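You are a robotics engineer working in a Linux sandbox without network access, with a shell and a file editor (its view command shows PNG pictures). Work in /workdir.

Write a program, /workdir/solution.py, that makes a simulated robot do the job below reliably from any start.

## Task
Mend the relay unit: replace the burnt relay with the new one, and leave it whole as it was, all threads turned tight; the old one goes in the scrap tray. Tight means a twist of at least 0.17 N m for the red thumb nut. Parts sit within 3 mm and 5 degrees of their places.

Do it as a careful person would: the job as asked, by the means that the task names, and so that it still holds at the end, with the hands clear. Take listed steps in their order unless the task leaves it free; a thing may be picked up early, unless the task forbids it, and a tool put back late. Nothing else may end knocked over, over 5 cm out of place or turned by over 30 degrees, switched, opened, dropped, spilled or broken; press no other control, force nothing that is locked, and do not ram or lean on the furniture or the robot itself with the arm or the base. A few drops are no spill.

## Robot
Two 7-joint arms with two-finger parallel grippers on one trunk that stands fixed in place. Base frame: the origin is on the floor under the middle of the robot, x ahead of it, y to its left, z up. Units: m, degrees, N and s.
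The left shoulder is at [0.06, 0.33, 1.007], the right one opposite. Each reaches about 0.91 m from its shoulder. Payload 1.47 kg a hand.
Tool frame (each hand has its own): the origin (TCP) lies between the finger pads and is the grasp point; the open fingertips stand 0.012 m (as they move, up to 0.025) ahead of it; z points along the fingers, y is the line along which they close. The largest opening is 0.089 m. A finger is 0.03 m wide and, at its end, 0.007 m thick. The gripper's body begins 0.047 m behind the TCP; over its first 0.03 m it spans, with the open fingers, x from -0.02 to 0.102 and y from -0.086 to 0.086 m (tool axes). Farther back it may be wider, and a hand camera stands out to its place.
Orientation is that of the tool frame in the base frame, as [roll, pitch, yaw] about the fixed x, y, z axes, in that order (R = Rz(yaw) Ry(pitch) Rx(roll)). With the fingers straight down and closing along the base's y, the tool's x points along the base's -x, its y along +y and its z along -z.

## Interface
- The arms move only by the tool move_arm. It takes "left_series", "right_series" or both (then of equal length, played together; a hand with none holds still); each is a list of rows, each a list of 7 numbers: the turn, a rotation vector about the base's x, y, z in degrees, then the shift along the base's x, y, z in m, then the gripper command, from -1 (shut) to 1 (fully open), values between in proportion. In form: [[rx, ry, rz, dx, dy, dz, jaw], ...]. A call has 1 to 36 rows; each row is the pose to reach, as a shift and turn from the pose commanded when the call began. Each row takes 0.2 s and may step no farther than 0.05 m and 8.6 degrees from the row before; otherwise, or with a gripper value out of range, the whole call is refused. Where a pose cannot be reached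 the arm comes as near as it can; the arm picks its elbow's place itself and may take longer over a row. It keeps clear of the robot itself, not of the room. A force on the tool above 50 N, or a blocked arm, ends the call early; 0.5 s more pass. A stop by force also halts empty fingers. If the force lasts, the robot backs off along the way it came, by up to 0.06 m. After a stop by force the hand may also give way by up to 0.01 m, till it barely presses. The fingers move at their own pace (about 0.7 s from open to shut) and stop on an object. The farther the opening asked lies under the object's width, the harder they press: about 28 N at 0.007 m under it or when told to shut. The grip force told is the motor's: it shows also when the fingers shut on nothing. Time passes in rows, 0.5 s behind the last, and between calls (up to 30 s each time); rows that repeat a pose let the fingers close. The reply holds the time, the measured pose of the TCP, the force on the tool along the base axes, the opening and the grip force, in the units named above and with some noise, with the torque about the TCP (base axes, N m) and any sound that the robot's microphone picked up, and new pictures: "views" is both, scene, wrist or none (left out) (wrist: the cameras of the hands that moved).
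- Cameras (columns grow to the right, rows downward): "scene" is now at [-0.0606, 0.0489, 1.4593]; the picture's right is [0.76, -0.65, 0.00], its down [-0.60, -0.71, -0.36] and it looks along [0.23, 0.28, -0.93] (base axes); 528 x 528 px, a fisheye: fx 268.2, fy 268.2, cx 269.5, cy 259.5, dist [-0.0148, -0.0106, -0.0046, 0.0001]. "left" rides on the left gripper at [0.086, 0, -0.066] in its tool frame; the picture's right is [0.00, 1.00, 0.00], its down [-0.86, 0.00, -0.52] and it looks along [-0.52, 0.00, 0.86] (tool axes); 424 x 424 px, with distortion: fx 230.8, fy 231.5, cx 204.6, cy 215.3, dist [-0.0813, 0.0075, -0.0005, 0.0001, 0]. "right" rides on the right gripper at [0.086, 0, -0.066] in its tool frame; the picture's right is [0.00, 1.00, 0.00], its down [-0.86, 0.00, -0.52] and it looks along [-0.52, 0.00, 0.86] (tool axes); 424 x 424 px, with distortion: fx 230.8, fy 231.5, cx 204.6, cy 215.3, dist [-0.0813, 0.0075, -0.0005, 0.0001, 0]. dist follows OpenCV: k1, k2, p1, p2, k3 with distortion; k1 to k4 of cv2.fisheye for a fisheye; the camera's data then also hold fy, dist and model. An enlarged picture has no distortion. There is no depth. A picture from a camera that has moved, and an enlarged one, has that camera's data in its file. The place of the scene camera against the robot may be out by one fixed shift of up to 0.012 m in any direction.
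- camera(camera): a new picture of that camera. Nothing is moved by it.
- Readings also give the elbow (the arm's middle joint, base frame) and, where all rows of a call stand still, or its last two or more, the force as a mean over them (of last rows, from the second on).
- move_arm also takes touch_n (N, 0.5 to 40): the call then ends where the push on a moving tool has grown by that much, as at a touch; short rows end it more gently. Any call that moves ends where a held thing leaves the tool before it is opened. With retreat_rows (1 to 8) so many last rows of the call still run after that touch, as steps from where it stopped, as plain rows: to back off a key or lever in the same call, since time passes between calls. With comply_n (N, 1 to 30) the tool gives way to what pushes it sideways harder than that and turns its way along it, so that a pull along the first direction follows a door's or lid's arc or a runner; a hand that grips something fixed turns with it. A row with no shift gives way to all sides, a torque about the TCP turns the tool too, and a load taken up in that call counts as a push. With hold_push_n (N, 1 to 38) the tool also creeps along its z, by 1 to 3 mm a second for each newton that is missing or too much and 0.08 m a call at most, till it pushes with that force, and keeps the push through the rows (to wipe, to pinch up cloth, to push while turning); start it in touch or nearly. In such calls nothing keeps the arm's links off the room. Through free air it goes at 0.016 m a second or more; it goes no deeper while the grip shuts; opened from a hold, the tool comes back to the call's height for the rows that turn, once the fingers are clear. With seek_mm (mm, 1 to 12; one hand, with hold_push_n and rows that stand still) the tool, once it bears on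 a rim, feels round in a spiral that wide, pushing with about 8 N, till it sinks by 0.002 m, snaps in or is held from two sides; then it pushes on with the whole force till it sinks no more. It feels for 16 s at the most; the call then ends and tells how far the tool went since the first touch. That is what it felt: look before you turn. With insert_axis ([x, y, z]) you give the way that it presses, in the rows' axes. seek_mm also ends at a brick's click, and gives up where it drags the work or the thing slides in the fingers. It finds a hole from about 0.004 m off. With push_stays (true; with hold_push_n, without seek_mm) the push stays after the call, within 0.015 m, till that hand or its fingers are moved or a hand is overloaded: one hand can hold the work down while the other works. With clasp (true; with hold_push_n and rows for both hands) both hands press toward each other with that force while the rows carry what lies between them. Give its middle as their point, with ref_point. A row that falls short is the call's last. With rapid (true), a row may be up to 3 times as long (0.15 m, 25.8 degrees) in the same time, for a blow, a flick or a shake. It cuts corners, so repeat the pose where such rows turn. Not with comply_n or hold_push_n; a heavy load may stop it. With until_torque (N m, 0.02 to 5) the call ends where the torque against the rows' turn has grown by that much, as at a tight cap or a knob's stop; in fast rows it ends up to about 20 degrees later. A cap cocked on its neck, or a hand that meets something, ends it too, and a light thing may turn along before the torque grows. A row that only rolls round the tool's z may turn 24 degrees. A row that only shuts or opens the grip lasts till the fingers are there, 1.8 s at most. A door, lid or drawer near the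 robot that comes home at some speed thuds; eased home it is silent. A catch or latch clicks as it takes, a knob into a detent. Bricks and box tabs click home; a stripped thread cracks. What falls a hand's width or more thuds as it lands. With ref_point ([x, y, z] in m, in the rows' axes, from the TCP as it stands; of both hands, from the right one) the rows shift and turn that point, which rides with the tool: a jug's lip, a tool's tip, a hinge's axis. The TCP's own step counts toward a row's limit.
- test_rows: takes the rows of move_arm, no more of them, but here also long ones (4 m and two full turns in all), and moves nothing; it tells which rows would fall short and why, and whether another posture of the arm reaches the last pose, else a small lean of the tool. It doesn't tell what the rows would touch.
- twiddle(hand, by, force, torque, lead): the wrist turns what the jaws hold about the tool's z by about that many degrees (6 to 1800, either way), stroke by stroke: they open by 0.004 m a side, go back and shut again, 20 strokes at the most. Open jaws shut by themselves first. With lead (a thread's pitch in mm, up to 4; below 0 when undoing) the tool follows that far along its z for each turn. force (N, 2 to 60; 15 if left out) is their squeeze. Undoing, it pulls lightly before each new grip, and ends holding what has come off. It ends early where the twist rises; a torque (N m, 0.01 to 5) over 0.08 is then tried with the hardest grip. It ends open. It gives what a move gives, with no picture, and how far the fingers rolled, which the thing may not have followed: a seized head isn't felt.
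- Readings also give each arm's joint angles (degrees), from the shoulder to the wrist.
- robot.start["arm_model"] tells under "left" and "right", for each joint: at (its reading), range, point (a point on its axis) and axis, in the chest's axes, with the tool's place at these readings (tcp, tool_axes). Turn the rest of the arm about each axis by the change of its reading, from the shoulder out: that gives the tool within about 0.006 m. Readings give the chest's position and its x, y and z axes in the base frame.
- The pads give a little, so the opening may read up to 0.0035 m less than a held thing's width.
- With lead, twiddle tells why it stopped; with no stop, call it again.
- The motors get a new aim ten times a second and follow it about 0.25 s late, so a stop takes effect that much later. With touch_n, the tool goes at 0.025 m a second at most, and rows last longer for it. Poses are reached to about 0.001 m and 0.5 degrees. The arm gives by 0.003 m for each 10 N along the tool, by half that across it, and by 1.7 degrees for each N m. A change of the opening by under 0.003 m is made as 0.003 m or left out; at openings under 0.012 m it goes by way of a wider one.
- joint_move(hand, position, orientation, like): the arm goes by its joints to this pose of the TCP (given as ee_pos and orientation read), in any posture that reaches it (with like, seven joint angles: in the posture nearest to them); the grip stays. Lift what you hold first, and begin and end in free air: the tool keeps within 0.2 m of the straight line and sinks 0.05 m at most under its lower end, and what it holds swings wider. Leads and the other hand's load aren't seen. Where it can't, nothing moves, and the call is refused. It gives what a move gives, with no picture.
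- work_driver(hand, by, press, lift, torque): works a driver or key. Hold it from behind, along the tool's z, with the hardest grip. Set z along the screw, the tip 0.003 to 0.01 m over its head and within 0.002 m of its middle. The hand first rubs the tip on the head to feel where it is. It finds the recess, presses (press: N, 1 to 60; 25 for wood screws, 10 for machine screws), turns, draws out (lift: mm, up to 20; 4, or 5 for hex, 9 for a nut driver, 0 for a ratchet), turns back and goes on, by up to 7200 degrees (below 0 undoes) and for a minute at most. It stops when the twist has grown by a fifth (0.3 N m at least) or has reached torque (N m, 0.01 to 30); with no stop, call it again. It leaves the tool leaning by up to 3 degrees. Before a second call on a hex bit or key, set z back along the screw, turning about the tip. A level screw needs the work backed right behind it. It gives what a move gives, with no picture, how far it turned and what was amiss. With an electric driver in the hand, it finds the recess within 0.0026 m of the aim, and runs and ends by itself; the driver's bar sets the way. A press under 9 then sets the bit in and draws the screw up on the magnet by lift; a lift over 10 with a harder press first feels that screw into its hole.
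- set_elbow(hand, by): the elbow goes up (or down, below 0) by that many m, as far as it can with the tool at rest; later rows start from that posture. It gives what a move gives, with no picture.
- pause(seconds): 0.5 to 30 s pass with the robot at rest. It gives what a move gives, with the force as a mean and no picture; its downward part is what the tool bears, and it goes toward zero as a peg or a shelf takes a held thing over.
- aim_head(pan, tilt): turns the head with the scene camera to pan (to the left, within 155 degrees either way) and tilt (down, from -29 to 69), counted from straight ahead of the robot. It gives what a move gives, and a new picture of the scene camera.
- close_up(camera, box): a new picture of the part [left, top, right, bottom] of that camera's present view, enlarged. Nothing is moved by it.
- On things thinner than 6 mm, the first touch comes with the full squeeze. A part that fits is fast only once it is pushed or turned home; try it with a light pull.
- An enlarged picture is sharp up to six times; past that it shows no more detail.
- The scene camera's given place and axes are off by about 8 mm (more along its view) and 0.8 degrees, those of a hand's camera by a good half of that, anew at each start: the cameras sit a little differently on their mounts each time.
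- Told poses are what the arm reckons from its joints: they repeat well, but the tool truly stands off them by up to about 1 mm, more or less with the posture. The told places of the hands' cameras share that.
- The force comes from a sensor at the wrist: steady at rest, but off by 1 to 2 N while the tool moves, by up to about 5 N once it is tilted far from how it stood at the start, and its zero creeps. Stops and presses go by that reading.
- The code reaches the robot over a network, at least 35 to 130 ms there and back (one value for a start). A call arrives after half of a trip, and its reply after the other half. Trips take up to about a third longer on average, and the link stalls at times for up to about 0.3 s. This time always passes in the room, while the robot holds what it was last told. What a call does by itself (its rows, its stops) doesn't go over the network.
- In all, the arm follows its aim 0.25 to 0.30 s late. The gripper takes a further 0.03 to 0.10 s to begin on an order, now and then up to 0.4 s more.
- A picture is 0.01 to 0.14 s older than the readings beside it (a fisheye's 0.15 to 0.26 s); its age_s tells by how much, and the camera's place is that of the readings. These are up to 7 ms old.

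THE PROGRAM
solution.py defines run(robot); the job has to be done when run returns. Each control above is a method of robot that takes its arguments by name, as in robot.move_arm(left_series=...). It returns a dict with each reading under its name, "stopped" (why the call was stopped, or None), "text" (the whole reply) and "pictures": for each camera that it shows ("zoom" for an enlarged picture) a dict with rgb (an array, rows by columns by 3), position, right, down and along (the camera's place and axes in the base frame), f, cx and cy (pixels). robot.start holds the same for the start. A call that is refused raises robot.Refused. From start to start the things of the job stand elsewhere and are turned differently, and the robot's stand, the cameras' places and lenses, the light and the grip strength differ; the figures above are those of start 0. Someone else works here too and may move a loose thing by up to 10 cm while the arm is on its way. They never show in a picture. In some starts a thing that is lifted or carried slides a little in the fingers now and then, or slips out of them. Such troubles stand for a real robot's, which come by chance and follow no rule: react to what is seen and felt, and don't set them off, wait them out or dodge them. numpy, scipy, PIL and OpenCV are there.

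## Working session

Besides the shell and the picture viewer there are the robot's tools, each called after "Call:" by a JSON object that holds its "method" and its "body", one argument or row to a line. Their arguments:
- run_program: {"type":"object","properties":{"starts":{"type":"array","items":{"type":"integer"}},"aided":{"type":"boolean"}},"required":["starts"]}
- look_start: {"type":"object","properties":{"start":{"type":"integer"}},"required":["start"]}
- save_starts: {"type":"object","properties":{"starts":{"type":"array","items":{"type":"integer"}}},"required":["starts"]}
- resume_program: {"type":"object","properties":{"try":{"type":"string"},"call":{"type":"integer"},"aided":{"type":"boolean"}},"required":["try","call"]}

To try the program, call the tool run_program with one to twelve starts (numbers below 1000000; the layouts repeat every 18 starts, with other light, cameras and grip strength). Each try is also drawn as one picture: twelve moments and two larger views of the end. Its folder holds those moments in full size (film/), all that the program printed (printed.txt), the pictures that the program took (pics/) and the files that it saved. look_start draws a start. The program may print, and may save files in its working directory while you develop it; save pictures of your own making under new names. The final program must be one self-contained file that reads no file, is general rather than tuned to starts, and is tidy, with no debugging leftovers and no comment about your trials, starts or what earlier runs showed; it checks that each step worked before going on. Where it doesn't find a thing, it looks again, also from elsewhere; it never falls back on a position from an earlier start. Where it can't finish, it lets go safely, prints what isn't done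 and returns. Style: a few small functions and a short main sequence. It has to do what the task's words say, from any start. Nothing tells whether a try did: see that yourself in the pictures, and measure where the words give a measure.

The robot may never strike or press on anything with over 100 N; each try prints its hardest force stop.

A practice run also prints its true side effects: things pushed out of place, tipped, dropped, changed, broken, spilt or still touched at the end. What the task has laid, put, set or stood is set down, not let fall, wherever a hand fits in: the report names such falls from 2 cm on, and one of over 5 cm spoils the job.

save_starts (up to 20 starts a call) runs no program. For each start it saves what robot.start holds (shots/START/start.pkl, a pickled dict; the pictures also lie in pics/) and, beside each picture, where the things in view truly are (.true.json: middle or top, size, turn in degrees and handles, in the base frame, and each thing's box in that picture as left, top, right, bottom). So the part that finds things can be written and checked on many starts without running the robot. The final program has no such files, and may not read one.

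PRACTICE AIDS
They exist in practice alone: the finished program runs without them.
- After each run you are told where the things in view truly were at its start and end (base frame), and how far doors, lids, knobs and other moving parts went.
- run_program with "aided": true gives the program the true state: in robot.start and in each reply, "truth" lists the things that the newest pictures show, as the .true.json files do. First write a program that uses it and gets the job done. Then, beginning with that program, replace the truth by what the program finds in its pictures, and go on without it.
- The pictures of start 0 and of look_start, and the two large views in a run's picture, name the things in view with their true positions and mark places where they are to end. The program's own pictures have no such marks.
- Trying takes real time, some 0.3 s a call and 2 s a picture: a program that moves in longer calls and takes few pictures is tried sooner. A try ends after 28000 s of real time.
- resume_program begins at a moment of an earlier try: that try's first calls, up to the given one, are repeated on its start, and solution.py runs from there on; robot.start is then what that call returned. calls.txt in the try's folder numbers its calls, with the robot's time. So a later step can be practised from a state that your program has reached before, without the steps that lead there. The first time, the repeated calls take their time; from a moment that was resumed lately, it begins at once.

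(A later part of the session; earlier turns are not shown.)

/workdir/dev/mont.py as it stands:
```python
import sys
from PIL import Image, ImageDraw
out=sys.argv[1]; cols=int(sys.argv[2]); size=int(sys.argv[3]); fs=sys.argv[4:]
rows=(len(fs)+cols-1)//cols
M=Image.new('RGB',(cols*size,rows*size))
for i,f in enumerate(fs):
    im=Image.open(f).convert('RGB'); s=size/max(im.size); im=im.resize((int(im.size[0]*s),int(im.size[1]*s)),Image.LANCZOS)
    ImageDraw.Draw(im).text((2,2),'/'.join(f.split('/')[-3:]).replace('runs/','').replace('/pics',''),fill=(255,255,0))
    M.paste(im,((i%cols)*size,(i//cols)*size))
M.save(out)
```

Call:
{"method": "run_program", "body": {
  "starts": [100,101,102,103,104,105,106,107,108,109,110,111]
}}

```text
start 100: the program ran to its end; ended at 1579 s after 543 calls; force stops 0; side effects: none; picture: runs/020_start100/film.png
truly, at the start (base frame, m): clear relay cover middle [0.55, 0.1, 0.783], turned -90.0 degrees; relay middle [0.55, 0.142, 0.782], turned -90.0 degrees; relay middle [0.467, -0.082, 0.754], turned 146.0 degrees; relay middle [0.55, 0.058, 0.782], turned -90.0 degrees; red thumb nut middle [0.55, 0.167, 0.814], turned -90.0 degrees; red thumb nut middle [0.55, 0.033, 0.814], turned -90.0 degrees; burnt relay middle [0.55, 0.1, 0.782], turned -90.0 degrees; switcher scrap top [0.519, 0.304, 0.744], turned -1.0 degrees; scrap tray middle [0.519, 0.304, 0.751], turned -1.0 degrees; relay unit leaflet middle [0.747, 0.115, 0.873], turned -107.0 degrees; wing nut middle [0.652, -0.32, 0.784], turned -90.0 degrees; nut middle [0.688, -0.3, 0.778], turned -80.0 degrees; steel parts dish middle [0.67, -0.32, 0.781], turned -90.0 degrees; nut middle [0.69, -0.34, 0.778], turned -50.0 degrees
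truly, at the end (base frame, m): clear relay cover middle [0.55, 0.1, 0.783], turned -90.0 degrees; relay middle [0.55, 0.142, 0.782], turned -90.0 degrees; relay middle [0.55, 0.1, 0.782], turned -90.0 degrees; relay middle [0.55, 0.058, 0.782], turned -90.0 degrees; red thumb nut middle [0.55, 0.167, 0.814], turned -61.0 degrees; red thumb nut middle [0.55, 0.033, 0.814], turned -66.0 degrees; burnt relay middle [0.52, 0.306, 0.762], turned -90.0 degrees; switcher scrap top [0.519, 0.304, 0.744], turned -1.0 degrees; scrap tray middle [0.519, 0.304, 0.751], turned -1.0 degrees; relay unit leaflet middle [0.747, 0.115, 0.873], turned -107.0 degrees; parts scale tare button middle [0.614, -0.585, 0.779], slid to -0.0 (shut 0.0, open 0.002); wing nut middle [0.652, -0.32, 0.784], turned -90.0 degrees; steel parts dish middle [0.67, -0.32, 0.781], turned -90.0 degrees; nut middle [0.69, -0.34, 0.778], turned -50.0 degrees; parts scale middle [0.7, -0.53, 0.769], turned -90.0 degrees
truly, parts that move: top left desk drawer slides from 0 (shut) to 330 (open) mm: 0 at the start, 0 to 0 on the way, 0 at the end; parts scale tare button slides from 0 (shut) to 2 (open) mm: -0 at the start, -0 to -0 on the way, -0 at the end
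the new relay slipped out of the fingers; looking again
the new relay slipped out of the fingers; looking again
the new relay slipped out of the fingers; looking again
the new relay slipped out of the fingers; looking again
The relay unit is mended.

start 101: the program ran to its end; ended at 1358 s after 436 calls; force stops 0; side effects: none; picture: runs/020_start101/film.png
truly, at the start (base frame, m): clear relay cover middle [0.65, 0.2, 0.783], turned -90.0 degrees; relay middle [0.65, 0.242, 0.782], turned -90.0 degrees; relay middle [0.739, 0.189, 0.754], turned -160.0 degrees; relay middle [0.65, 0.158, 0.782], turned -90.0 degrees; red thumb nut middle [0.65, 0.267, 0.814], turned -90.0 degrees; red thumb nut middle [0.65, 0.133, 0.814], turned -90.0 degrees; burnt relay middle [0.65, 0.2, 0.782], turned -90.0 degrees; switcher scrap top [0.608, 0.428, 0.744], turned -87.0 degrees; scrap tray middle [0.608, 0.428, 0.751], turned -87.0 degrees
truly, at the end (base frame, m): clear relay cover middle [0.65, 0.2, 0.783], turned -90.0 degrees; relay middle [0.65, 0.242, 0.782], turned -90.0 degrees; relay middle [0.65, 0.2, 0.782], turned -90.0 degrees; relay middle [0.65, 0.158, 0.782], turned -90.0 degrees; red thumb nut middle [0.65, 0.267, 0.814], turned -42.0 degrees; burnt relay middle [0.609, 0.429, 0.762], turned -90.0 degrees; switcher scrap top [0.608, 0.428, 0.744], turned -87.0 degrees; scrap tray middle [0.608, 0.428, 0.751], turned -87.0 degrees; parts scale tare button middle [0.714, -0.485, 0.779], slid to -0.0 (shut 0.0, open 0.002)
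truly, parts that move: parts scale tare button slides from 0 (shut) to 2 (open) mm: -0 at the start, -0 to -0 on the way, -0 at the end; top left desk drawer slides from 0 (shut) to 330 (open) mm: 0 at the start, 0 to 0 on the way, 0 at the end
The relay unit is mended.

start 102: the program ran to its end; ended at 1461 s after 465 calls; force stops 0; side effects: none; picture: runs/020_start102/film.png
truly, at the start (base frame, m): clear relay cover middle [0.65, 0.1, 0.783], turned -90.0 degrees; relay middle [0.65, 0.142, 0.782], turned -90.0 degrees; relay middle [0.563, 0.118, 0.754], turned 119.0 degrees; relay middle [0.65, 0.058, 0.782], turned -90.0 degrees; red thumb nut middle [0.65, 0.167, 0.814], turned -90.0 degrees; red thumb nut middle [0.65, 0.033, 0.814], turned -90.0 degrees; burnt relay middle [0.65, 0.1, 0.782], turned -90.0 degrees; switcher scrap top [0.662, 0.283, 0.744], turned 13.0 degrees; scrap tray middle [0.662, 0.283, 0.751], turned 13.0 degrees; steel parts dish middle [0.77, -0.32, 0.781], turned -90.0 degrees
truly, at the end (base frame, m): clear relay cover middle [0.65, 0.1, 0.783], turned -90.0 degrees; relay middle [0.65, 0.142, 0.782], turned -90.0 degrees; relay middle [0.649, 0.1, 0.782], turned -90.0 degrees; relay middle [0.65, 0.058, 0.782], turned -90.0 degrees; red thumb nut middle [0.65, 0.167, 0.814], turned -70.0 degrees; red thumb nut middle [0.65, 0.033, 0.814], turned -89.0 degrees; burnt relay middle [0.662, 0.285, 0.762], turned -90.0 degrees; switcher scrap top [0.662, 0.283, 0.744], turned 13.0 degrees; scrap tray middle [0.662, 0.283, 0.751], turned 13.0 degrees
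truly, parts that move: top left desk drawer slides from 0 (shut) to 330 (open) mm: 0 at the start, 0 to 0 on the way, 0 at the end
the new relay does not find its socket; looking again
The relay unit is mended.

start 103: the program ran to its end; ended at 1424 s after 438 calls; force stops 0; side effects: none; picture: runs/020_start103/film.png
truly, at the start (base frame, m): clear relay cover middle [0.6, 0.1, 0.783], turned -90.0 degrees; relay middle [0.6, 0.142, 0.782], turned -90.0 degrees; relay middle [0.493, 0.087, 0.754], turned -148.0 degrees; relay middle [0.6, 0.058, 0.782], turned -90.0 degrees; red thumb nut middle [0.6, 0.167, 0.814], turned -90.0 degrees; red thumb nut middle [0.6, 0.033, 0.814], turned -90.0 degrees; burnt relay middle [0.6, 0.1, 0.782], turned -90.0 degrees; switcher scrap top [0.604, 0.275, 0.744], turned -4.0 degrees; scrap tray middle [0.604, 0.275, 0.751], turned -4.0 degrees; relay unit leaflet middle [0.851, 0.21, 0.873], turned -80.0 degrees
truly, at the end (base frame, m): clear relay cover middle [0.6, 0.099, 0.783], turned -90.0 degrees; relay middle [0.6, 0.142, 0.782], turned -90.0 degrees; relay middle [0.6, 0.1, 0.782], turned -90.0 degrees; relay middle [0.6, 0.058, 0.782], turned -90.0 degrees; red thumb nut middle [0.6, 0.167, 0.814], turned -82.0 degrees; red thumb nut middle [0.6, 0.033, 0.814], turned -73.0 degrees; burnt relay middle [0.606, 0.277, 0.762], turned -90.0 degrees; switcher scrap top [0.605, 0.275, 0.744], turned -4.0 degrees; scrap tray middle [0.605, 0.275, 0.751], turned -4.0 degrees; relay unit leaflet middle [0.851, 0.21, 0.873], turned -80.0 degrees; parts scale tare button middle [0.664, -0.585, 0.779], slid to -0.0 (shut 0.0, open 0.002)
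truly, parts that move: parts scale tare button slides from 0 (shut) to 2 (open) mm: -0 at the start, -0 to -0 on the way, -0 at the end; top left desk drawer slides from 0 (shut) to 330 (open) mm: 0 at the start, 0 to 0 on the way, 0 at the end
The relay unit is mended.

start 104: the program ran to its end; ended at 1585 s after 533 calls; force stops 0; side effects: none; picture: runs/020_start104/film.png
truly, at the start (base frame, m): clear relay cover middle [0.6, 0.15, 0.783], turned -90.0 degrees; relay middle [0.6, 0.192, 0.782], turned -90.0 degrees; relay middle [0.409, 0.161, 0.754], turned -67.0 degrees; relay middle [0.6, 0.108, 0.782], turned -90.0 degrees; red thumb nut middle [0.6, 0.217, 0.814], turned -90.0 degrees; red thumb nut middle [0.6, 0.083, 0.814], turned -90.0 degrees; burnt relay middle [0.6, 0.15, 0.782], turned -90.0 degrees; switcher scrap top [0.509, 0.352, 0.744], turned -91.0 degrees; scrap tray middle [0.509, 0.352, 0.751], turned -91.0 degrees; nut middle [0.738, -0.25, 0.778], turned -80.0 degrees; steel parts dish middle [0.72, -0.27, 0.781], turned -90.0 degrees
truly, at the end (base frame, m): clear relay cover middle [0.6, 0.15, 0.783], turned -90.0 degrees; relay middle [0.6, 0.192, 0.782], turned -90.0 degrees; relay middle [0.6, 0.15, 0.782], turned -90.0 degrees; relay middle [0.6, 0.108, 0.782], turned -90.0 degrees; red thumb nut middle [0.6, 0.217, 0.814], turned -39.0 degrees; red thumb nut middle [0.6, 0.083, 0.814], turned 59.0 degrees; burnt relay middle [0.511, 0.353, 0.762], turned -90.0 degrees; switcher scrap top [0.509, 0.352, 0.744], turned -91.0 degrees; scrap tray middle [0.509, 0.352, 0.751], turned -91.0 degrees; parts scale tare button middle [0.664, -0.535, 0.779], slid to -0.0 (shut 0.0, open 0.002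)
truly, parts that move: parts scale tare button slides from 0 (shut) to 2 (open) mm: -0 at the start, -0 to -0 on the way, -0 at the end; top left desk drawer slides from 0 (shut) to 330 (open) mm: 0 at the start, 0 to 0 on the way, 0 at the end
the fingers missed the nut; looking again
the nut slipped out of the fingers; looking again
The relay unit is mended.

start 105: the program ran to its end; ended at 1439 s after 472 calls; force stops 0; side effects: none; picture: runs/020_start105/film.png
truly, at the start (base frame, m): clear relay cover middle [0.65, 0.2, 0.783], turned -90.0 degrees; relay middle [0.65, 0.242, 0.782], turned -90.0 degrees; relay middle [0.517, 0.296, 0.754], turned -112.0 degrees; relay middle [0.65, 0.158, 0.782], turned -90.0 degrees; red thumb nut middle [0.65, 0.267, 0.814], turned -90.0 degrees; red thumb nut middle [0.65, 0.133, 0.814], turned -90.0 degrees; burnt relay middle [0.65, 0.2, 0.782], turned -90.0 degrees; switcher scrap top [0.702, 0.439, 0.744], turned -97.0 degrees; scrap tray middle [0.702, 0.439, 0.751], turned -97.0 degrees
truly, at the end (base frame, m): clear relay cover middle [0.65, 0.2, 0.783], turned -90.0 degrees; relay middle [0.65, 0.242, 0.782], turned -90.0 degrees; relay middle [0.65, 0.2, 0.781], turned -90.0 degrees; relay middle [0.65, 0.158, 0.782], turned -90.0 degrees; red thumb nut middle [0.65, 0.267, 0.814], turned -54.0 degrees; red thumb nut middle [0.65, 0.133, 0.814], turned -88.0 degrees; burnt relay middle [0.703, 0.439, 0.762], turned -90.0 degrees; switcher scrap top [0.702, 0.439, 0.744], turned -97.0 degrees; scrap tray middle [0.702, 0.439, 0.751], turned -97.0 degrees; parts scale tare button middle [0.714, -0.485, 0.779], slid to -0.0 (shut 0.0, open 0.002)
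truly, parts that move: parts scale tare button slides from 0 (shut) to 2 (open) mm: -0 at the start, -0 to -0 on the way, -0 at the end
the new relay is no longer where it was; looking again
The relay unit is mended.

start 106: the program ran to its end; ended at 1406 s after 438 calls; force stops 0; side effects: none; picture: runs/020_start106/film.png
truly, at the start (base frame, m): clear relay cover middle [0.6, 0.2, 0.783], turned -90.0 degrees; relay middle [0.6, 0.242, 0.782], turned -90.0 degrees; relay middle [0.539, 0.021, 0.754], turned -104.0 degrees; relay middle [0.6, 0.158, 0.782], turned -90.0 degrees; red thumb nut middle [0.6, 0.267, 0.814], turned -90.0 degrees; red thumb nut middle [0.6, 0.133, 0.814], turned -90.0 degrees; burnt relay middle [0.6, 0.2, 0.782], turned -90.0 degrees; switcher scrap top [0.62, 0.425, 0.744], turned -83.0 degrees; wing nut middle [0.702, -0.22, 0.784], turned -90.0 degrees; steel parts dish middle [0.72, -0.22, 0.781], turned -90.0 degrees; nut middle [0.738, -0.2, 0.778], turned -80.0 degrees; scrap tray middle [0.62, 0.425, 0.751], turned -83.0 degrees
truly, at the end (base frame, m): clear relay cover middle [0.6, 0.2, 0.783], turned -90.0 degrees; relay middle [0.6, 0.242, 0.782], turned -90.0 degrees; relay middle [0.6, 0.2, 0.782], turned -89.0 degrees; relay middle [0.6, 0.158, 0.782], turned -90.0 degrees; red thumb nut middle [0.6, 0.267, 0.814], turned -45.0 degrees; red thumb nut middle [0.6, 0.133, 0.814], turned -46.0 degrees; burnt relay middle [0.622, 0.427, 0.762], turned -90.0 degrees; switcher scrap top [0.62, 0.425, 0.744], turned -83.0 degrees; scrap tray middle [0.62, 0.425, 0.751], turned -83.0 degrees; relay unit leaflet middle [0.804, 0.288, 0.873], turned -91.0 degrees; parts scale tare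 button middle [0.664, -0.485, 0.779], slid to -0.0 (shut 0.0, open 0.002)
truly, parts that move: parts scale tare button slides from 0 (shut) to 2 (open) mm: -0 at the start, -0 to -0 on the way, -0 at the end; top left desk drawer slides from 0 (shut) to 330 (open) mm: 0 at the start, 0 to 0 on the way, 0 at the end
The relay unit is mended.

start 107: the program ran to its end; ended at 1444 s after 457 calls; force stops 0; side effects: none; picture: runs/020_start107/film.png
truly, at the start (base frame, m): clear relay cover middle [0.55, 0.1, 0.783], turned -90.0 degrees; relay middle [0.55, 0.142, 0.782], turned -90.0 degrees; relay middle [0.55, -0.132, 0.754], turned -173.0 degrees; relay middle [0.55, 0.058, 0.782], turned -90.0 degrees; red thumb nut middle [0.55, 0.167, 0.814], turned -90.0 degrees; red thumb nut middle [0.55, 0.033, 0.814], turned -90.0 degrees; burnt relay middle [0.55, 0.1, 0.782], turned -90.0 degrees; switcher scrap top [0.553, 0.326, 0.744], turned -114.0 degrees; scrap tray middle [0.553, 0.326, 0.751], turned -114.0 degrees
truly, at the end (base frame, m): clear relay cover middle [0.55, 0.1, 0.783], turned -90.0 degrees; relay middle [0.55, 0.142, 0.782], turned -90.0 degrees; relay middle [0.55, 0.1, 0.782], turned -90.0 degrees; relay middle [0.55, 0.058, 0.782], turned -90.0 degrees; red thumb nut middle [0.55, 0.167, 0.814], turned -41.0 degrees; red thumb nut middle [0.55, 0.033, 0.814], turned -75.0 degrees; burnt relay middle [0.554, 0.326, 0.762], turned -90.0 degrees; switcher scrap top [0.553, 0.326, 0.744], turned -114.0 degrees; scrap tray middle [0.553, 0.326, 0.751], turned -114.0 degrees; relay unit leaflet middle [0.83, 0.217, 0.873], turned -102.0 degrees; parts scale tare button middle [0.614, -0.585, 0.779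], slid to -0.0 (shut 0.0, open 0.002); wing nut middle [0.652, -0.32, 0.784], turned -90.0 degrees; steel parts dish middle [0.67, -0.32, 0.781], turned -90.0 degrees; nut middle [0.69, -0.34, 0.778], turned -50.0 degrees; parts scale middle [0.7, -0.53, 0.769], turned -90.0 degrees; nut middle [0.688, -0.3, 0.778], turned -80.0 degrees
truly, parts that move: parts scale tare button slides from 0 (shut) to 2 (open) mm: -0 at the start, -0 to -0 on the way, -0 at the end; top left desk drawer slides from 0 (shut) to 330 (open) mm: 0 at the start, 0 to 0 on the way, 0 at the end
The relay unit is mended.

start 108: the program ran to its end; ended at 1391 s after 438 calls; force stops 0; side effects: none; picture: runs/020_start108/film.png
truly, at the start (base frame, m): clear relay cover middle [0.6, 0.15, 0.783], turned -90.0 degrees; relay middle [0.6, 0.192, 0.782], turned -90.0 degrees; relay middle [0.448, 0.162, 0.754], turned 144.0 degrees; relay middle [0.6, 0.108, 0.782], turned -90.0 degrees; red thumb nut middle [0.6, 0.217, 0.814], turned -90.0 degrees; red thumb nut middle [0.6, 0.083, 0.814], turned -90.0 degrees; burnt relay middle [0.6, 0.15, 0.782], turned -90.0 degrees; switcher scrap top [0.502, 0.334, 0.744], turned -55.0 degrees; scrap tray middle [0.502, 0.334, 0.751], turned -55.0 degrees; nut middle [0.738, -0.25, 0.778], turned -80.0 degrees; steel parts dish middle [0.72, -0.27, 0.781], turned -90.0 degrees
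truly, at the end (base frame, m): clear relay cover middle [0.6, 0.149, 0.783], turned -90.0 degrees; relay middle [0.6, 0.192, 0.782], turned -90.0 degrees; relay middle [0.6, 0.15, 0.782], turned -91.0 degrees; relay middle [0.6, 0.108, 0.782], turned -90.0 degrees; red thumb nut middle [0.6, 0.217, 0.814], turned -71.0 degrees; red thumb nut middle [0.6, 0.083, 0.814], turned -49.0 degrees; burnt relay middle [0.502, 0.336, 0.762], turned -90.0 degrees; switcher scrap top [0.502, 0.334, 0.744], turned -55.0 degrees; scrap tray middle [0.502, 0.334, 0.751], turned -55.0 degrees; parts scale tare button middle [0.664, -0.535, 0.779], slid to -0.0 (shut 0.0, open 0.002); relay unit leaflet middle [0.871, 0.153, 0.873], turned -74.0 degrees
truly, parts that move: parts scale tare button slides from 0 (shut) to 2 (open) mm: -0 at the start, -0 to -0 on the way, -0 at the end
The relay unit is mended.

start 109: the program ran to its end; ended at 1422 s after 459 calls; force stops 0; side effects: none; picture: runs/020_start109/film.png
truly, at the start (base frame, m): clear relay cover middle [0.6, 0.15, 0.783], turned -90.0 degrees; relay middle [0.6, 0.192, 0.782], turned -90.0 degrees; relay middle [0.634, -0.051, 0.754], turned -36.0 degrees; relay middle [0.6, 0.108, 0.782], turned -90.0 degrees; red thumb nut middle [0.6, 0.217, 0.814], turned -90.0 degrees; red thumb nut middle [0.6, 0.083, 0.814], turned -90.0 degrees; burnt relay middle [0.6, 0.15, 0.782], turned -90.0 degrees; switcher scrap top [0.65, 0.395, 0.744], turned -93.0 degrees; scrap tray middle [0.65, 0.395, 0.751], turned -93.0 degrees; wing nut middle [0.702, -0.27, 0.784], turned -90.0 degrees; steel parts dish middle [0.72, -0.27, 0.781], turned -90.0 degrees; nut middle [0.738, -0.25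, 0.778], turned -80.0 degrees
truly, at the end (base frame, m): clear relay cover middle [0.6, 0.15, 0.783], turned -90.0 degrees; relay middle [0.6, 0.192, 0.782], turned -90.0 degrees; relay middle [0.6, 0.15, 0.782], turned -90.0 degrees; relay middle [0.6, 0.108, 0.782], turned -90.0 degrees; red thumb nut middle [0.6, 0.217, 0.814], turned -49.0 degrees; red thumb nut middle [0.6, 0.083, 0.814], turned -72.0 degrees; burnt relay middle [0.651, 0.395, 0.762], turned -90.0 degrees; switcher scrap top [0.65, 0.395, 0.744], turned -93.0 degrees; scrap tray middle [0.65, 0.395, 0.751], turned -93.0 degrees; relay unit leaflet middle [0.86, 0.245, 0.873], turned -102.0 degrees; parts scale tare button middle [0.664, -0.535, 0.779], slid to -0.0 (shut 0.0, open 0.002)
truly, parts that move: parts scale tare button slides from 0 (shut) to 2 (open) mm: -0 at the start, -0 to -0 on the way, -0 at the end; top left desk drawer slides from 0 (shut) to 330 (open) mm: 0 at the start, 0 to 0 on the way, 0 at the end
the cover slipped out of the fingers; looking again
The relay unit is mended.

start 110: the program ran to its end; ended at 1390 s after 439 calls; force stops 0; side effects: none; picture: runs/020_start110/film.png
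truly, at the start (base frame, m): clear relay cover middle [0.6, 0.1, 0.783], turned -90.0 degrees; relay middle [0.6, 0.142, 0.782], turned -90.0 degrees; relay middle [0.425, -0.01, 0.754], turned 84.0 degrees; relay middle [0.6, 0.058, 0.782], turned -90.0 degrees; red thumb nut middle [0.6, 0.167, 0.814], turned -90.0 degrees; red thumb nut middle [0.6, 0.033, 0.814], turned -90.0 degrees; burnt relay middle [0.6, 0.1, 0.782], turned -90.0 degrees; switcher scrap top [0.527, 0.306, 0.744], turned -68.0 degrees; scrap tray middle [0.527, 0.306, 0.751], turned -68.0 degrees; wing nut middle [0.702, -0.32, 0.784], turned -90.0 degrees; nut middle [0.738, -0.3, 0.778], turned -80.0 degrees; steel parts dish middle [0.72, -0.32, 0.781], turned -90.0 degrees; nut middle [0.74, -0.34, 0.778], turned -50.0 degrees
truly, at the end (base frame, m): clear relay cover middle [0.6, 0.1, 0.783], turned -90.0 degrees; relay middle [0.6, 0.142, 0.782], turned -90.0 degrees; relay middle [0.6, 0.1, 0.782], turned -90.0 degrees; relay middle [0.6, 0.058, 0.782], turned -90.0 degrees; red thumb nut middle [0.6, 0.167, 0.814], turned -44.0 degrees; red thumb nut middle [0.6, 0.033, 0.814], turned -72.0 degrees; burnt relay middle [0.528, 0.307, 0.762], turned -90.0 degrees; switcher scrap top [0.527, 0.306, 0.744], turned -68.0 degrees; scrap tray middle [0.527, 0.306, 0.751], turned -68.0 degrees; parts scale tare button middle [0.664, -0.585, 0.779], slid to -0.0 (shut 0.0, open 0.002)
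truly, parts that move: parts scale tare button slides from 0 (shut) to 2 (open) mm: -0 at the start, -0 to -0 on the way, -0 at the end; top left desk drawer slides from 0 (shut) to 330 (open) mm: 0 at the start, 0 to 0 on the way, 0 at the end
The relay unit is mended.

start 111: the program ran to its end; ended at 1382 s after 439 calls; force stops 0; side effects: none; picture: runs/020_start111/film.png
truly, at the start (base frame, m): clear relay cover middle [0.6, 0.15, 0.783], turned -90.0 degrees; relay middle [0.6, 0.192, 0.782], turned -90.0 degrees; relay middle [0.472, 0.165, 0.754], turned 90.0 degrees; relay middle [0.6, 0.108, 0.782], turned -90.0 degrees; red thumb nut middle [0.6, 0.217, 0.814], turned -90.0 degrees; red thumb nut middle [0.6, 0.083, 0.814], turned -90.0 degrees; burnt relay middle [0.6, 0.15, 0.782], turned -90.0 degrees; switcher scrap top [0.541, 0.373, 0.744], turned -72.0 degrees; scrap tray middle [0.541, 0.373, 0.751], turned -72.0 degrees
truly, at the end (base frame, m): clear relay cover middle [0.601, 0.15, 0.783], turned -90.0 degrees; relay middle [0.6, 0.192, 0.782], turned -90.0 degrees; relay middle [0.6, 0.15, 0.782], turned -90.0 degrees; relay middle [0.6, 0.108, 0.782], turned -90.0 degrees; red thumb nut middle [0.6, 0.217, 0.814], turned -77.0 degrees; red thumb nut middle [0.6, 0.083, 0.814], turned -76.0 degrees; burnt relay middle [0.542, 0.374, 0.762], turned -90.0 degrees; switcher scrap top [0.541, 0.373, 0.744], turned -72.0 degrees; scrap tray middle [0.541, 0.373, 0.751], turned -72.0 degrees; parts scale tare button middle [0.664, -0.535, 0.779], slid to -0.0 (shut 0.0, open 0.002); relay unit leaflet middle [0.817, 0.138, 0.873], turned -80.0 degrees
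truly, parts that move: parts scale tare button slides from 0 (shut) to 2 (open) mm: -0 at the start, -0 to -0 on the way, -0 at the end; top left desk drawer slides from 0 (shut) to 330 (open) mm: 0 at the start, 0 to 0 on the way, 0 at the end
The relay unit is mended.
```

View /workdir/runs/020_start101/film.png

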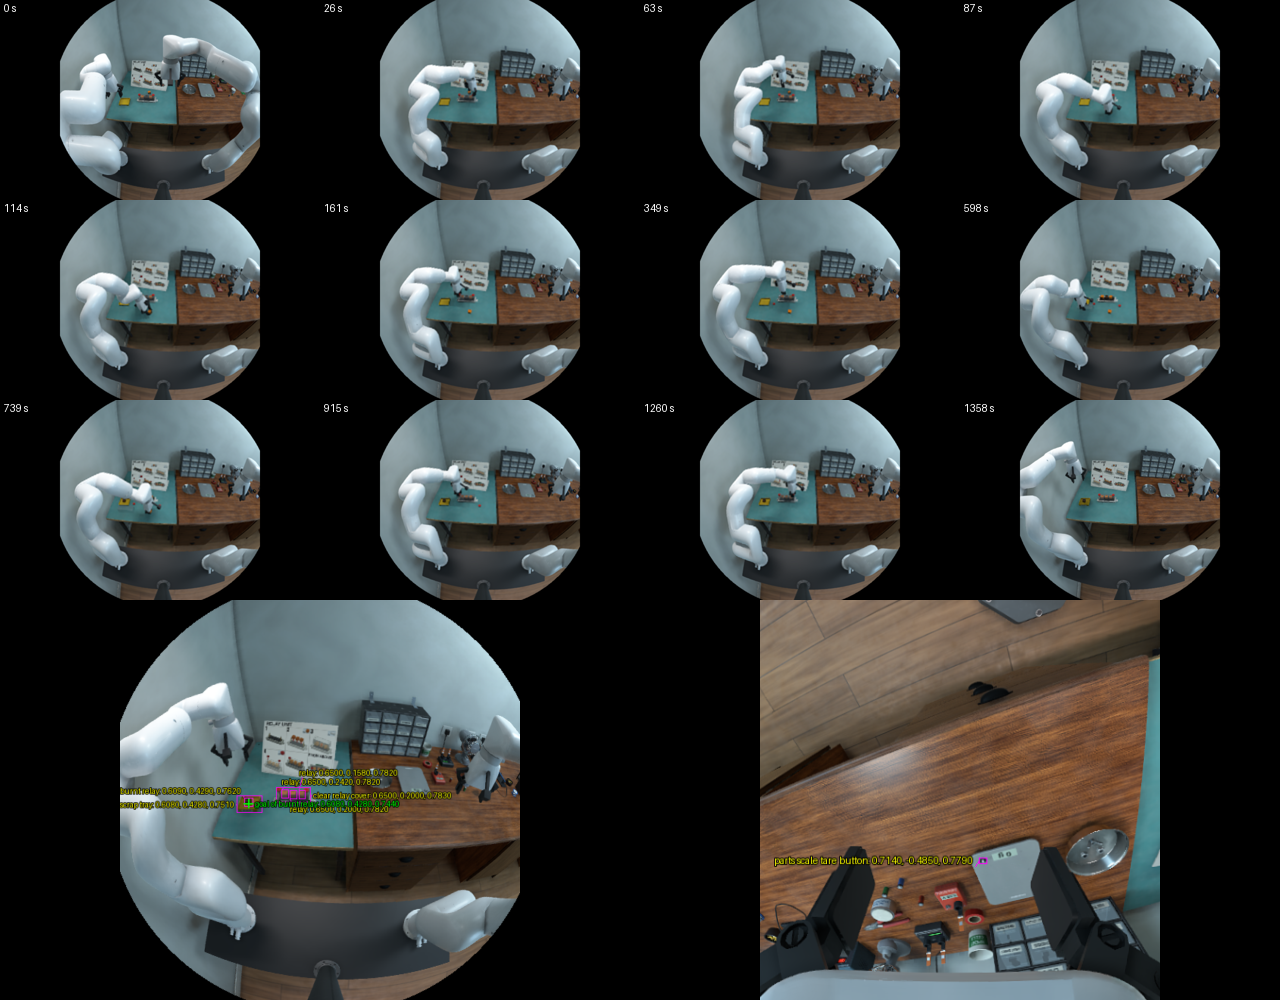

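```bash
cd /workdir; ls runs/020_start100 runs/020_start101/film; ls runs/020_start101/pics | tail -4; head -c 1500 runs/020_start100/calls.txt; echo; grep -n "left the tool\|slip" runs/020_start100/calls.txt | cut -c1-250
```

```text
runs/020_start100:
calls.txt
film
film.png
pics
printed.txt
solution.py

runs/020_start101/film:
00_0s.png
01_26s.png
02_63s.png
03_87s.png
04_114s.png
05_161s.png
06_349s.png
07_598s.png
08_739s.png
09_915s.png
10_1260s.png
11_1358s.png
481_zoom.json
481_zoom.png
483_zoom.json
483_zoom.png
1 3.4 s move_arm
2 5.2 s move_arm
3 6.6 s joint_move
4 8.0 s move_arm
5 15.3 s joint_move
6 15.3 s close_up
7 16.3 s joint_move
8 16.4 s close_up
9 16.6 s close_up
10 16.6 s close_up
11 16.8 s close_up
12 16.9 s close_up
13 18.2 s move_arm
14 20.8 s joint_move
15 23.4 s move_arm
16 23.4 s close_up
17 23.5 s close_up
18 28.4 s move_arm
19 28.5 s close_up
20 28.6 s close_up
21 30.9 s move_arm
22 30.9 s close_up
23 31.0 s close_up
24 34.2 s move_arm
25 34.2 s close_up
26 34.3 s close_up
27 37.6 s move_arm
28 37.7 s close_up
29 37.7 s close_up
30 41.1 s move_arm
31 43.7 s move_arm
32 48.2 s move_arm
33 49.0 s move_arm
34 50.9 s move_arm
35 53.5 s joint_move
36 53.5 s close_up
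37 55.2 s move_arm
38 57.8 s joint_move
39 60.2 s move_arm
40 60.3 s close_up
41 62.2 s move_arm
42 62.2 s close_up
43 67.6 s move_arm
44 67.6 s close_up
45 69.3 s move_arm
46 71.3 s move_arm
47 72.5 s move_arm
48 73.7 s move_arm
49 76.1 s move_arm
50 77.1 s move_arm
51 78.1 s move_arm
52 82.5 s move_arm
53 85.2 s joint_move
54 85.2 s close_up
55 86.7 s move_arm
56 89.4 s joint_move
57 91.6 s move_arm
58 91.6 s close_up
59 93.5 s move_arm
60 93.5 s close_up
61 99.3 s move_arm
62 99.4 s close_up
63 101.0 s move_arm
64 103.0 s move_arm
65 104.0 s move_arm
66 105.3 s move_arm
67 108.4 s move_arm
68 109.4 s move_arm
69 110.4 s move_arm
70 112.6 s move_arm
71 115.2 s joint_move
72 115.3 s close_up
73 116.8 s move_arm
74 119.4 s joint_move
75 121.7 s move_arm
76 121.7 s close_up
77 123.6 s move_arm
78 123.6 s clos
```

```bash
cd /workdir; f=$(ls runs/020_start101/pics/*_zoom.png | tail -9); echo $f; python3 dev/mont.py dev/m.png 3 400 $f; tail -25 runs/020_start101/calls.txt
```

```text
runs/020_start101/pics/409_zoom.png runs/020_start101/pics/424_zoom.png runs/020_start101/pics/428_zoom.png runs/020_start101/pics/465_zoom.png runs/020_start101/pics/469_zoom.png runs/020_start101/pics/473_zoom.png runs/020_start101/pics/475_zoom.png runs/020_start101/pics/481_zoom.png runs/020_start101/pics/483_zoom.png
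412 1299.9 s move_arm
413 1315.0 s twiddle
414 1315.8 s move_arm
415 1316.8 s move_arm
416 1322.0 s move_arm
417 1322.1 s close_up
418 1324.6 s move_arm
419 1327.3 s joint_move
420 1327.4 s close_up
421 1328.9 s move_arm
422 1331.5 s joint_move
423 1334.3 s move_arm
424 1334.4 s close_up
425 1336.5 s move_arm
426 1336.6 s close_up
427 1339.9 s move_arm
428 1342.3 s move_arm
429 1346.9 s move_arm
430 1347.8 s move_arm
431 1350.7 s move_arm
432 1350.7 s close_up
433 1352.6 s move_arm
434 1352.7 s close_up
435 1356.0 s move_arm
436 1358.5 s joint_move
```

View /workdir/dev/m.png

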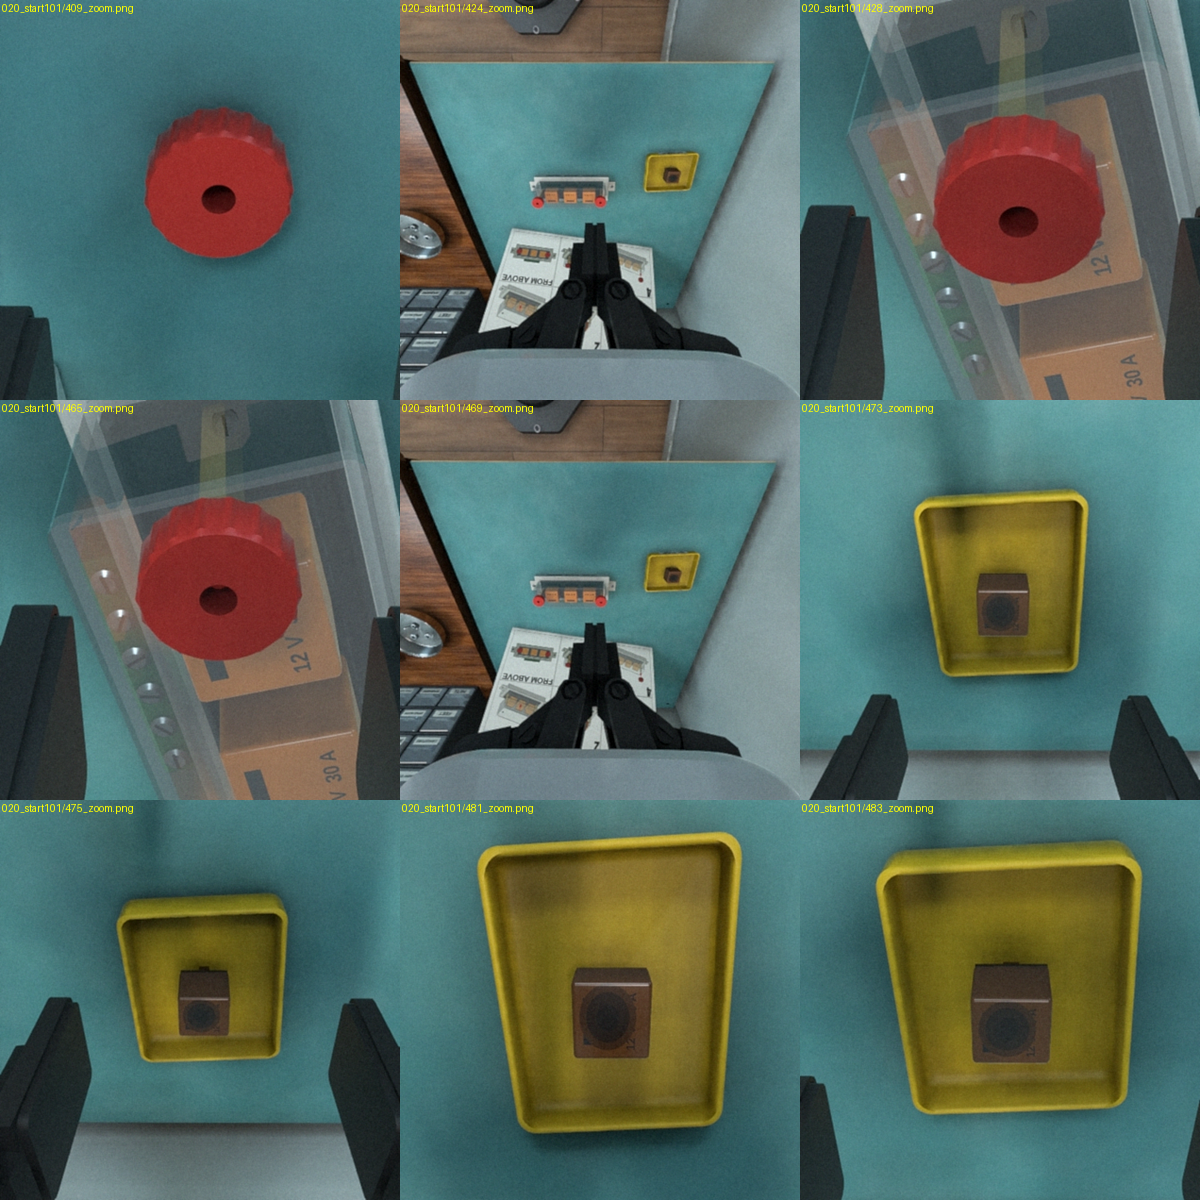

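```bash
cd /workdir; cat runs/020_start100/printed.txt; ls runs/020_start100/pics/*.png | head -90 | xargs -n1 basename | tr '\n' ' '; sed -n 76,170p runs/020_start100/calls.txt | awk '{printf "%s:%s:%s ", $1,$2,$4}'; f=$(ls runs/020_start100/pics/*_zoom.png | sed -n 17,46p); python3 dev/mont.py dev/m.png 6 250 $f
```

```text
the new relay slipped out of the fingers; looking again
the new relay slipped out of the fingers; looking again
the new relay slipped out of the fingers; looking again
the new relay slipped out of the fingers; looking again
The relay unit is mended.
000_left.png 000_right.png 000_scene.png 008_zoom.png 010_zoom.png 011_zoom.png 012_zoom.png 013_zoom.png 014_zoom.png 019_zoom.png 020_zoom.png 023_zoom.png 024_zoom.png 026_zoom.png 027_zoom.png 030_zoom.png 031_zoom.png 033_zoom.png 034_zoom.png 044_zoom.png 049_zoom.png 051_zoom.png 054_zoom.png 066_zoom.png 071_zoom.png 073_zoom.png 076_zoom.png 088_zoom.png 093_zoom.png 095_zoom.png 098_zoom.png 115_zoom.png 119_zoom.png 121_zoom.png 125_zoom.png 129_zoom.png 154_zoom.png 158_zoom.png 161_zoom.png 165_zoom.png 189_zoom.png 193_zoom.png 197_zoom.png 215_zoom.png 222_zoom.png 225_zoom.png 230_zoom.png 232_zoom.png 242_zoom.png 250_zoom.png 254_zoom.png 256_zoom.png 262_zoom.png 264_zoom.png 272_zoom.png 276_zoom.png 278_zoom.png 280_zoom.png 295_zoom.png 299_zoom.png 301_zoom.png 303_zoom.png 318_zoom.png 322_zoom.png 324_zoom.png 327_zoom.png 343_zoom.png 347_zoom.png 349_zoom.png 352_zoom.png 367_zoom.png 371_zoom.png 373_zoom.png 375_zoom.png 400_zoom.png 404_zoom.png 406_zoom.png 408_zoom.png 426_zoom.png 430_zoom.png 433_zoom.png 438_zoom.png 440_zoom.png 442_zoom.png 456_zoom.png 460_zoom.png 498_zoom.png 501_zoom.png 505_zoom.png 508_zoom.png 76:121.7:close_up 77:123.6:move_arm 78:123.6:close_up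 79:131.6:move_arm 80:131.6:close_up 81:133.3:move_arm 82:135.3:move_arm 83:136.5:move_arm 84:137.7:move_arm 85:141.9:move_arm 86:143.9:move_arm 87:147.0:move_arm 88:148.0:move_arm 89:149.0:move_arm 90:151.4:move_arm 91:154.6:move_arm 92:157.8:move_arm 93:160.4:joint_move 94:160.5:close_up 95:162.0:move_arm 96:164.7:joint_move 97:166.7:move_arm 98:166.7:close_up 99:168.6:move_arm 100:168.6:close_up 101:172.2:move_arm 102:174.8:joint_move 103:174.8:close_up 104:176.2:move_arm 105:178.8:joint_move 106:180.8:move_arm 107:180.8:close_up 108:183.1:move_arm 109:183.9:move_arm 110:250.1:twiddle 111:253.3:move_arm 112:256.3:move_arm 113:322.7:twiddle 114:325.9:move_arm 115:328.9:move_arm 116:353.0:twiddle 117:353.8:move_arm 118:354.8:move_arm 119:358.1:move_arm 120:359.4:move_arm 121:361.5:move_arm 122:362.5:move_arm 123:363.5:move_arm 124:367.5:move_arm 125:371.5:move_arm 126:374.0:joint_move 127:374.1:close_up 128:375.4:move_arm 129:378.0:joint_move 130:380.0:move_arm 131:380.1:close_up 132:382.6:move_arm 133:385.2:joint_move 134:385.2:close_up 135:386.5:move_arm 136:389.2:joint_move 137:391.2:move_arm 138:391.2:close_up 139:393.5:move_arm 140:394.3:move_arm 141:461.7:twiddle 142:464.9:move_arm 143:467.9:move_arm 144:534.1:twiddle 145:537.3:move_arm 146:540.3:move_arm 147:563.9:twiddle 148:564.7:move_arm 149:565.9:move_arm 150:569.2:move_arm 151:570.6:move_arm 152:573.1:move_arm 153:574.1:move_arm 154:575.1:move_arm 155:579.0:move_arm 156:582.5:move_arm 157:585.2:joint_move 158:585.2:close_up 159:586.5:move_arm 160:589.2:joint_move 161:591.2:move_arm 162:591.2:close_up 163:593.7:move_arm 164:596.3:joint_move 165:596.4:close_up 166:599.1:joint_move 167:600.9:move_arm 168:603.3:move_arm 169:607.6:move_arm 170:608.4:move_arm 
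```

View /workdir/dev/m.png

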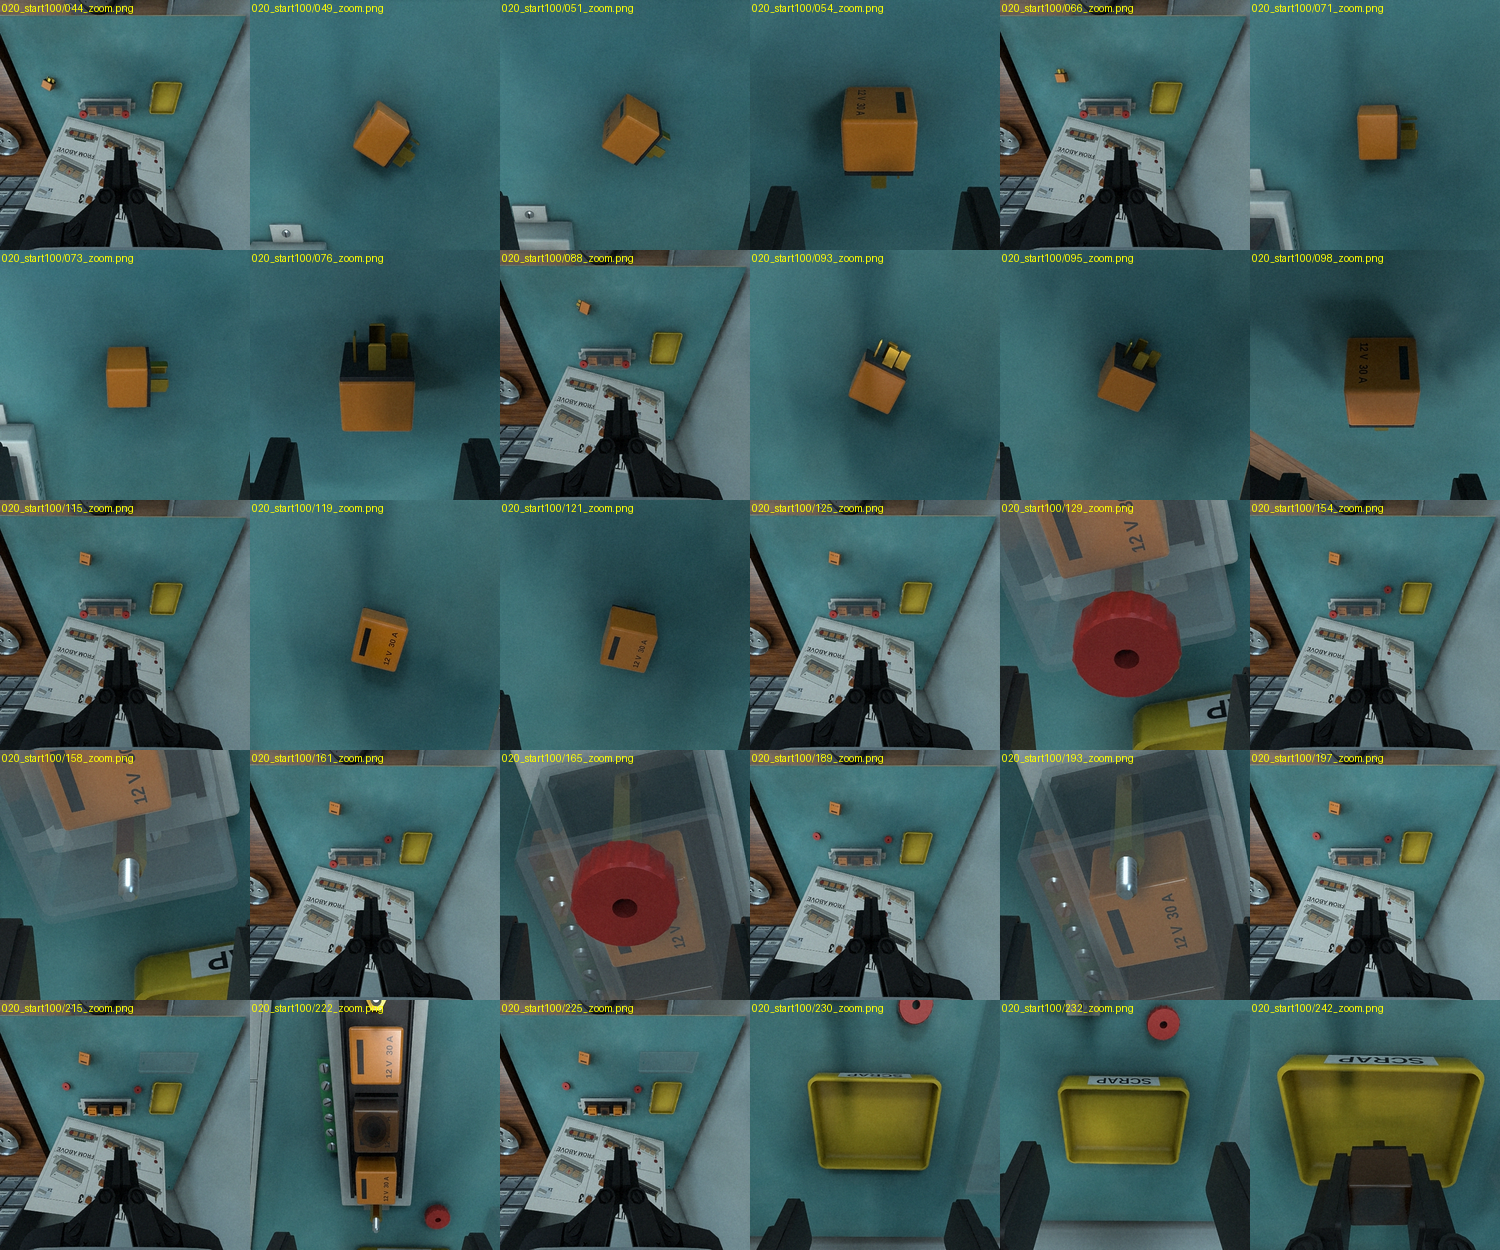

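```bash
cd /workdir; sed -n 205,345p runs/020_start100/calls.txt | awk '{printf "%s:%s:%s ", $1,$2,$4}'; f=$(ls runs/020_start100/pics/*_zoom.png | sed -n 52,81p); python3 dev/mont.py dev/m.png 6 250 $f
```

```text
205:681.3:move_arm 206:683.1:move_arm 207:688.1:move_arm 208:688.1:close_up 209:690.0:move_arm 210:692.1:move_arm 211:693.1:move_arm 212:694.1:move_arm 213:696.9:move_arm 214:699.5:joint_move 215:699.6:close_up 216:701.1:move_arm 217:703.7:joint_move 218:706.4:move_arm 219:706.4:close_up 220:708.3:move_arm 221:708.3:close_up 222:711.4:move_arm 223:713.8:move_arm 224:720.8:move_arm 225:721.6:move_arm 226:724.5:move_arm 227:724.5:close_up 228:726.4:move_arm 229:726.4:close_up 230:730.2:move_arm 231:732.6:move_arm 232:739.6:move_arm 233:740.4:move_arm 234:742.2:move_arm 235:744.8:joint_move 236:744.9:close_up 237:746.4:move_arm 238:749.0:joint_move 239:751.0:move_arm 240:751.1:close_up 241:753.0:move_arm 242:753.0:close_up 243:755.8:move_arm 244:755.9:close_up 245:757.6:move_arm 246:759.6:move_arm 247:760.8:move_arm 248:762.0:move_arm 249:764.5:move_arm 250:765.5:move_arm 251:766.5:move_arm 252:768.5:move_arm 253:770.9:move_arm 254:777.9:move_arm 255:778.7:move_arm 256:780.5:move_arm 257:783.1:joint_move 258:783.2:close_up 259:784.7:move_arm 260:787.3:joint_move 261:789.1:move_arm 262:789.2:close_up 263:791.1:move_arm 264:791.2:close_up 265:797.7:move_arm 266:797.8:close_up 267:799.5:move_arm 268:801.5:move_arm 269:802.5:move_arm 270:803.7:move_arm 271:808.3:move_arm 272:812.9:move_arm 273:814.3:move_arm 274:817.1:move_arm 275:818.1:move_arm 276:819.1:move_arm 277:822.5:move_arm 278:825.7:move_arm 279:828.3:joint_move 280:828.3:close_up 281:829.9:move_arm 282:832.5:joint_move 283:834.6:move_arm 284:834.6:close_up 285:836.5:move_arm 286:836.6:close_up 287:841.4:move_arm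 288:845.0:move_arm 289:845.0:close_up 290:846.7:move_arm 291:848.7:move_arm 292:849.9:move_arm 293:851.1:move_arm 294:853.1:move_arm 295:854.1:move_arm 296:855.1:move_arm 297:858.6:move_arm 298:861.8:move_arm 299:864.2:move_arm 300:871.2:move_arm 301:872.0:move_arm 302:873.8:move_arm 303:876.4:joint_move 304:876.4:close_up 305:878.0:move_arm 306:880.6:joint_move 307:882.6:move_arm 308:882.7:close_up 309:884.5:move_arm 310:884.6:close_up 311:889.3:move_arm 312:892.9:move_arm 313:893.0:close_up 314:894.7:move_arm 315:896.7:move_arm 316:897.7:move_arm 317:898.9:move_arm 318:903.0:move_arm 319:905.0:move_arm 320:907.7:move_arm 321:908.7:move_arm 322:909.7:move_arm 323:912.2:move_arm 324:915.5:move_arm 325:918.8:move_arm 326:921.4:joint_move 327:921.4:close_up 328:922.9:move_arm 329:925.6:joint_move 330:927.6:move_arm 331:927.6:close_up 332:929.5:move_arm 333:929.5:close_up 334:935.0:move_arm 335:935.1:close_up 336:936.8:move_arm 337:938.8:move_arm 338:940.0:move_arm 339:941.2:move_arm 340:946.0:move_arm 341:948.2:move_arm 342:950.9:move_arm 343:968.1:move_arm 344:972.3:move_arm 345:974.5:move_arm 
```

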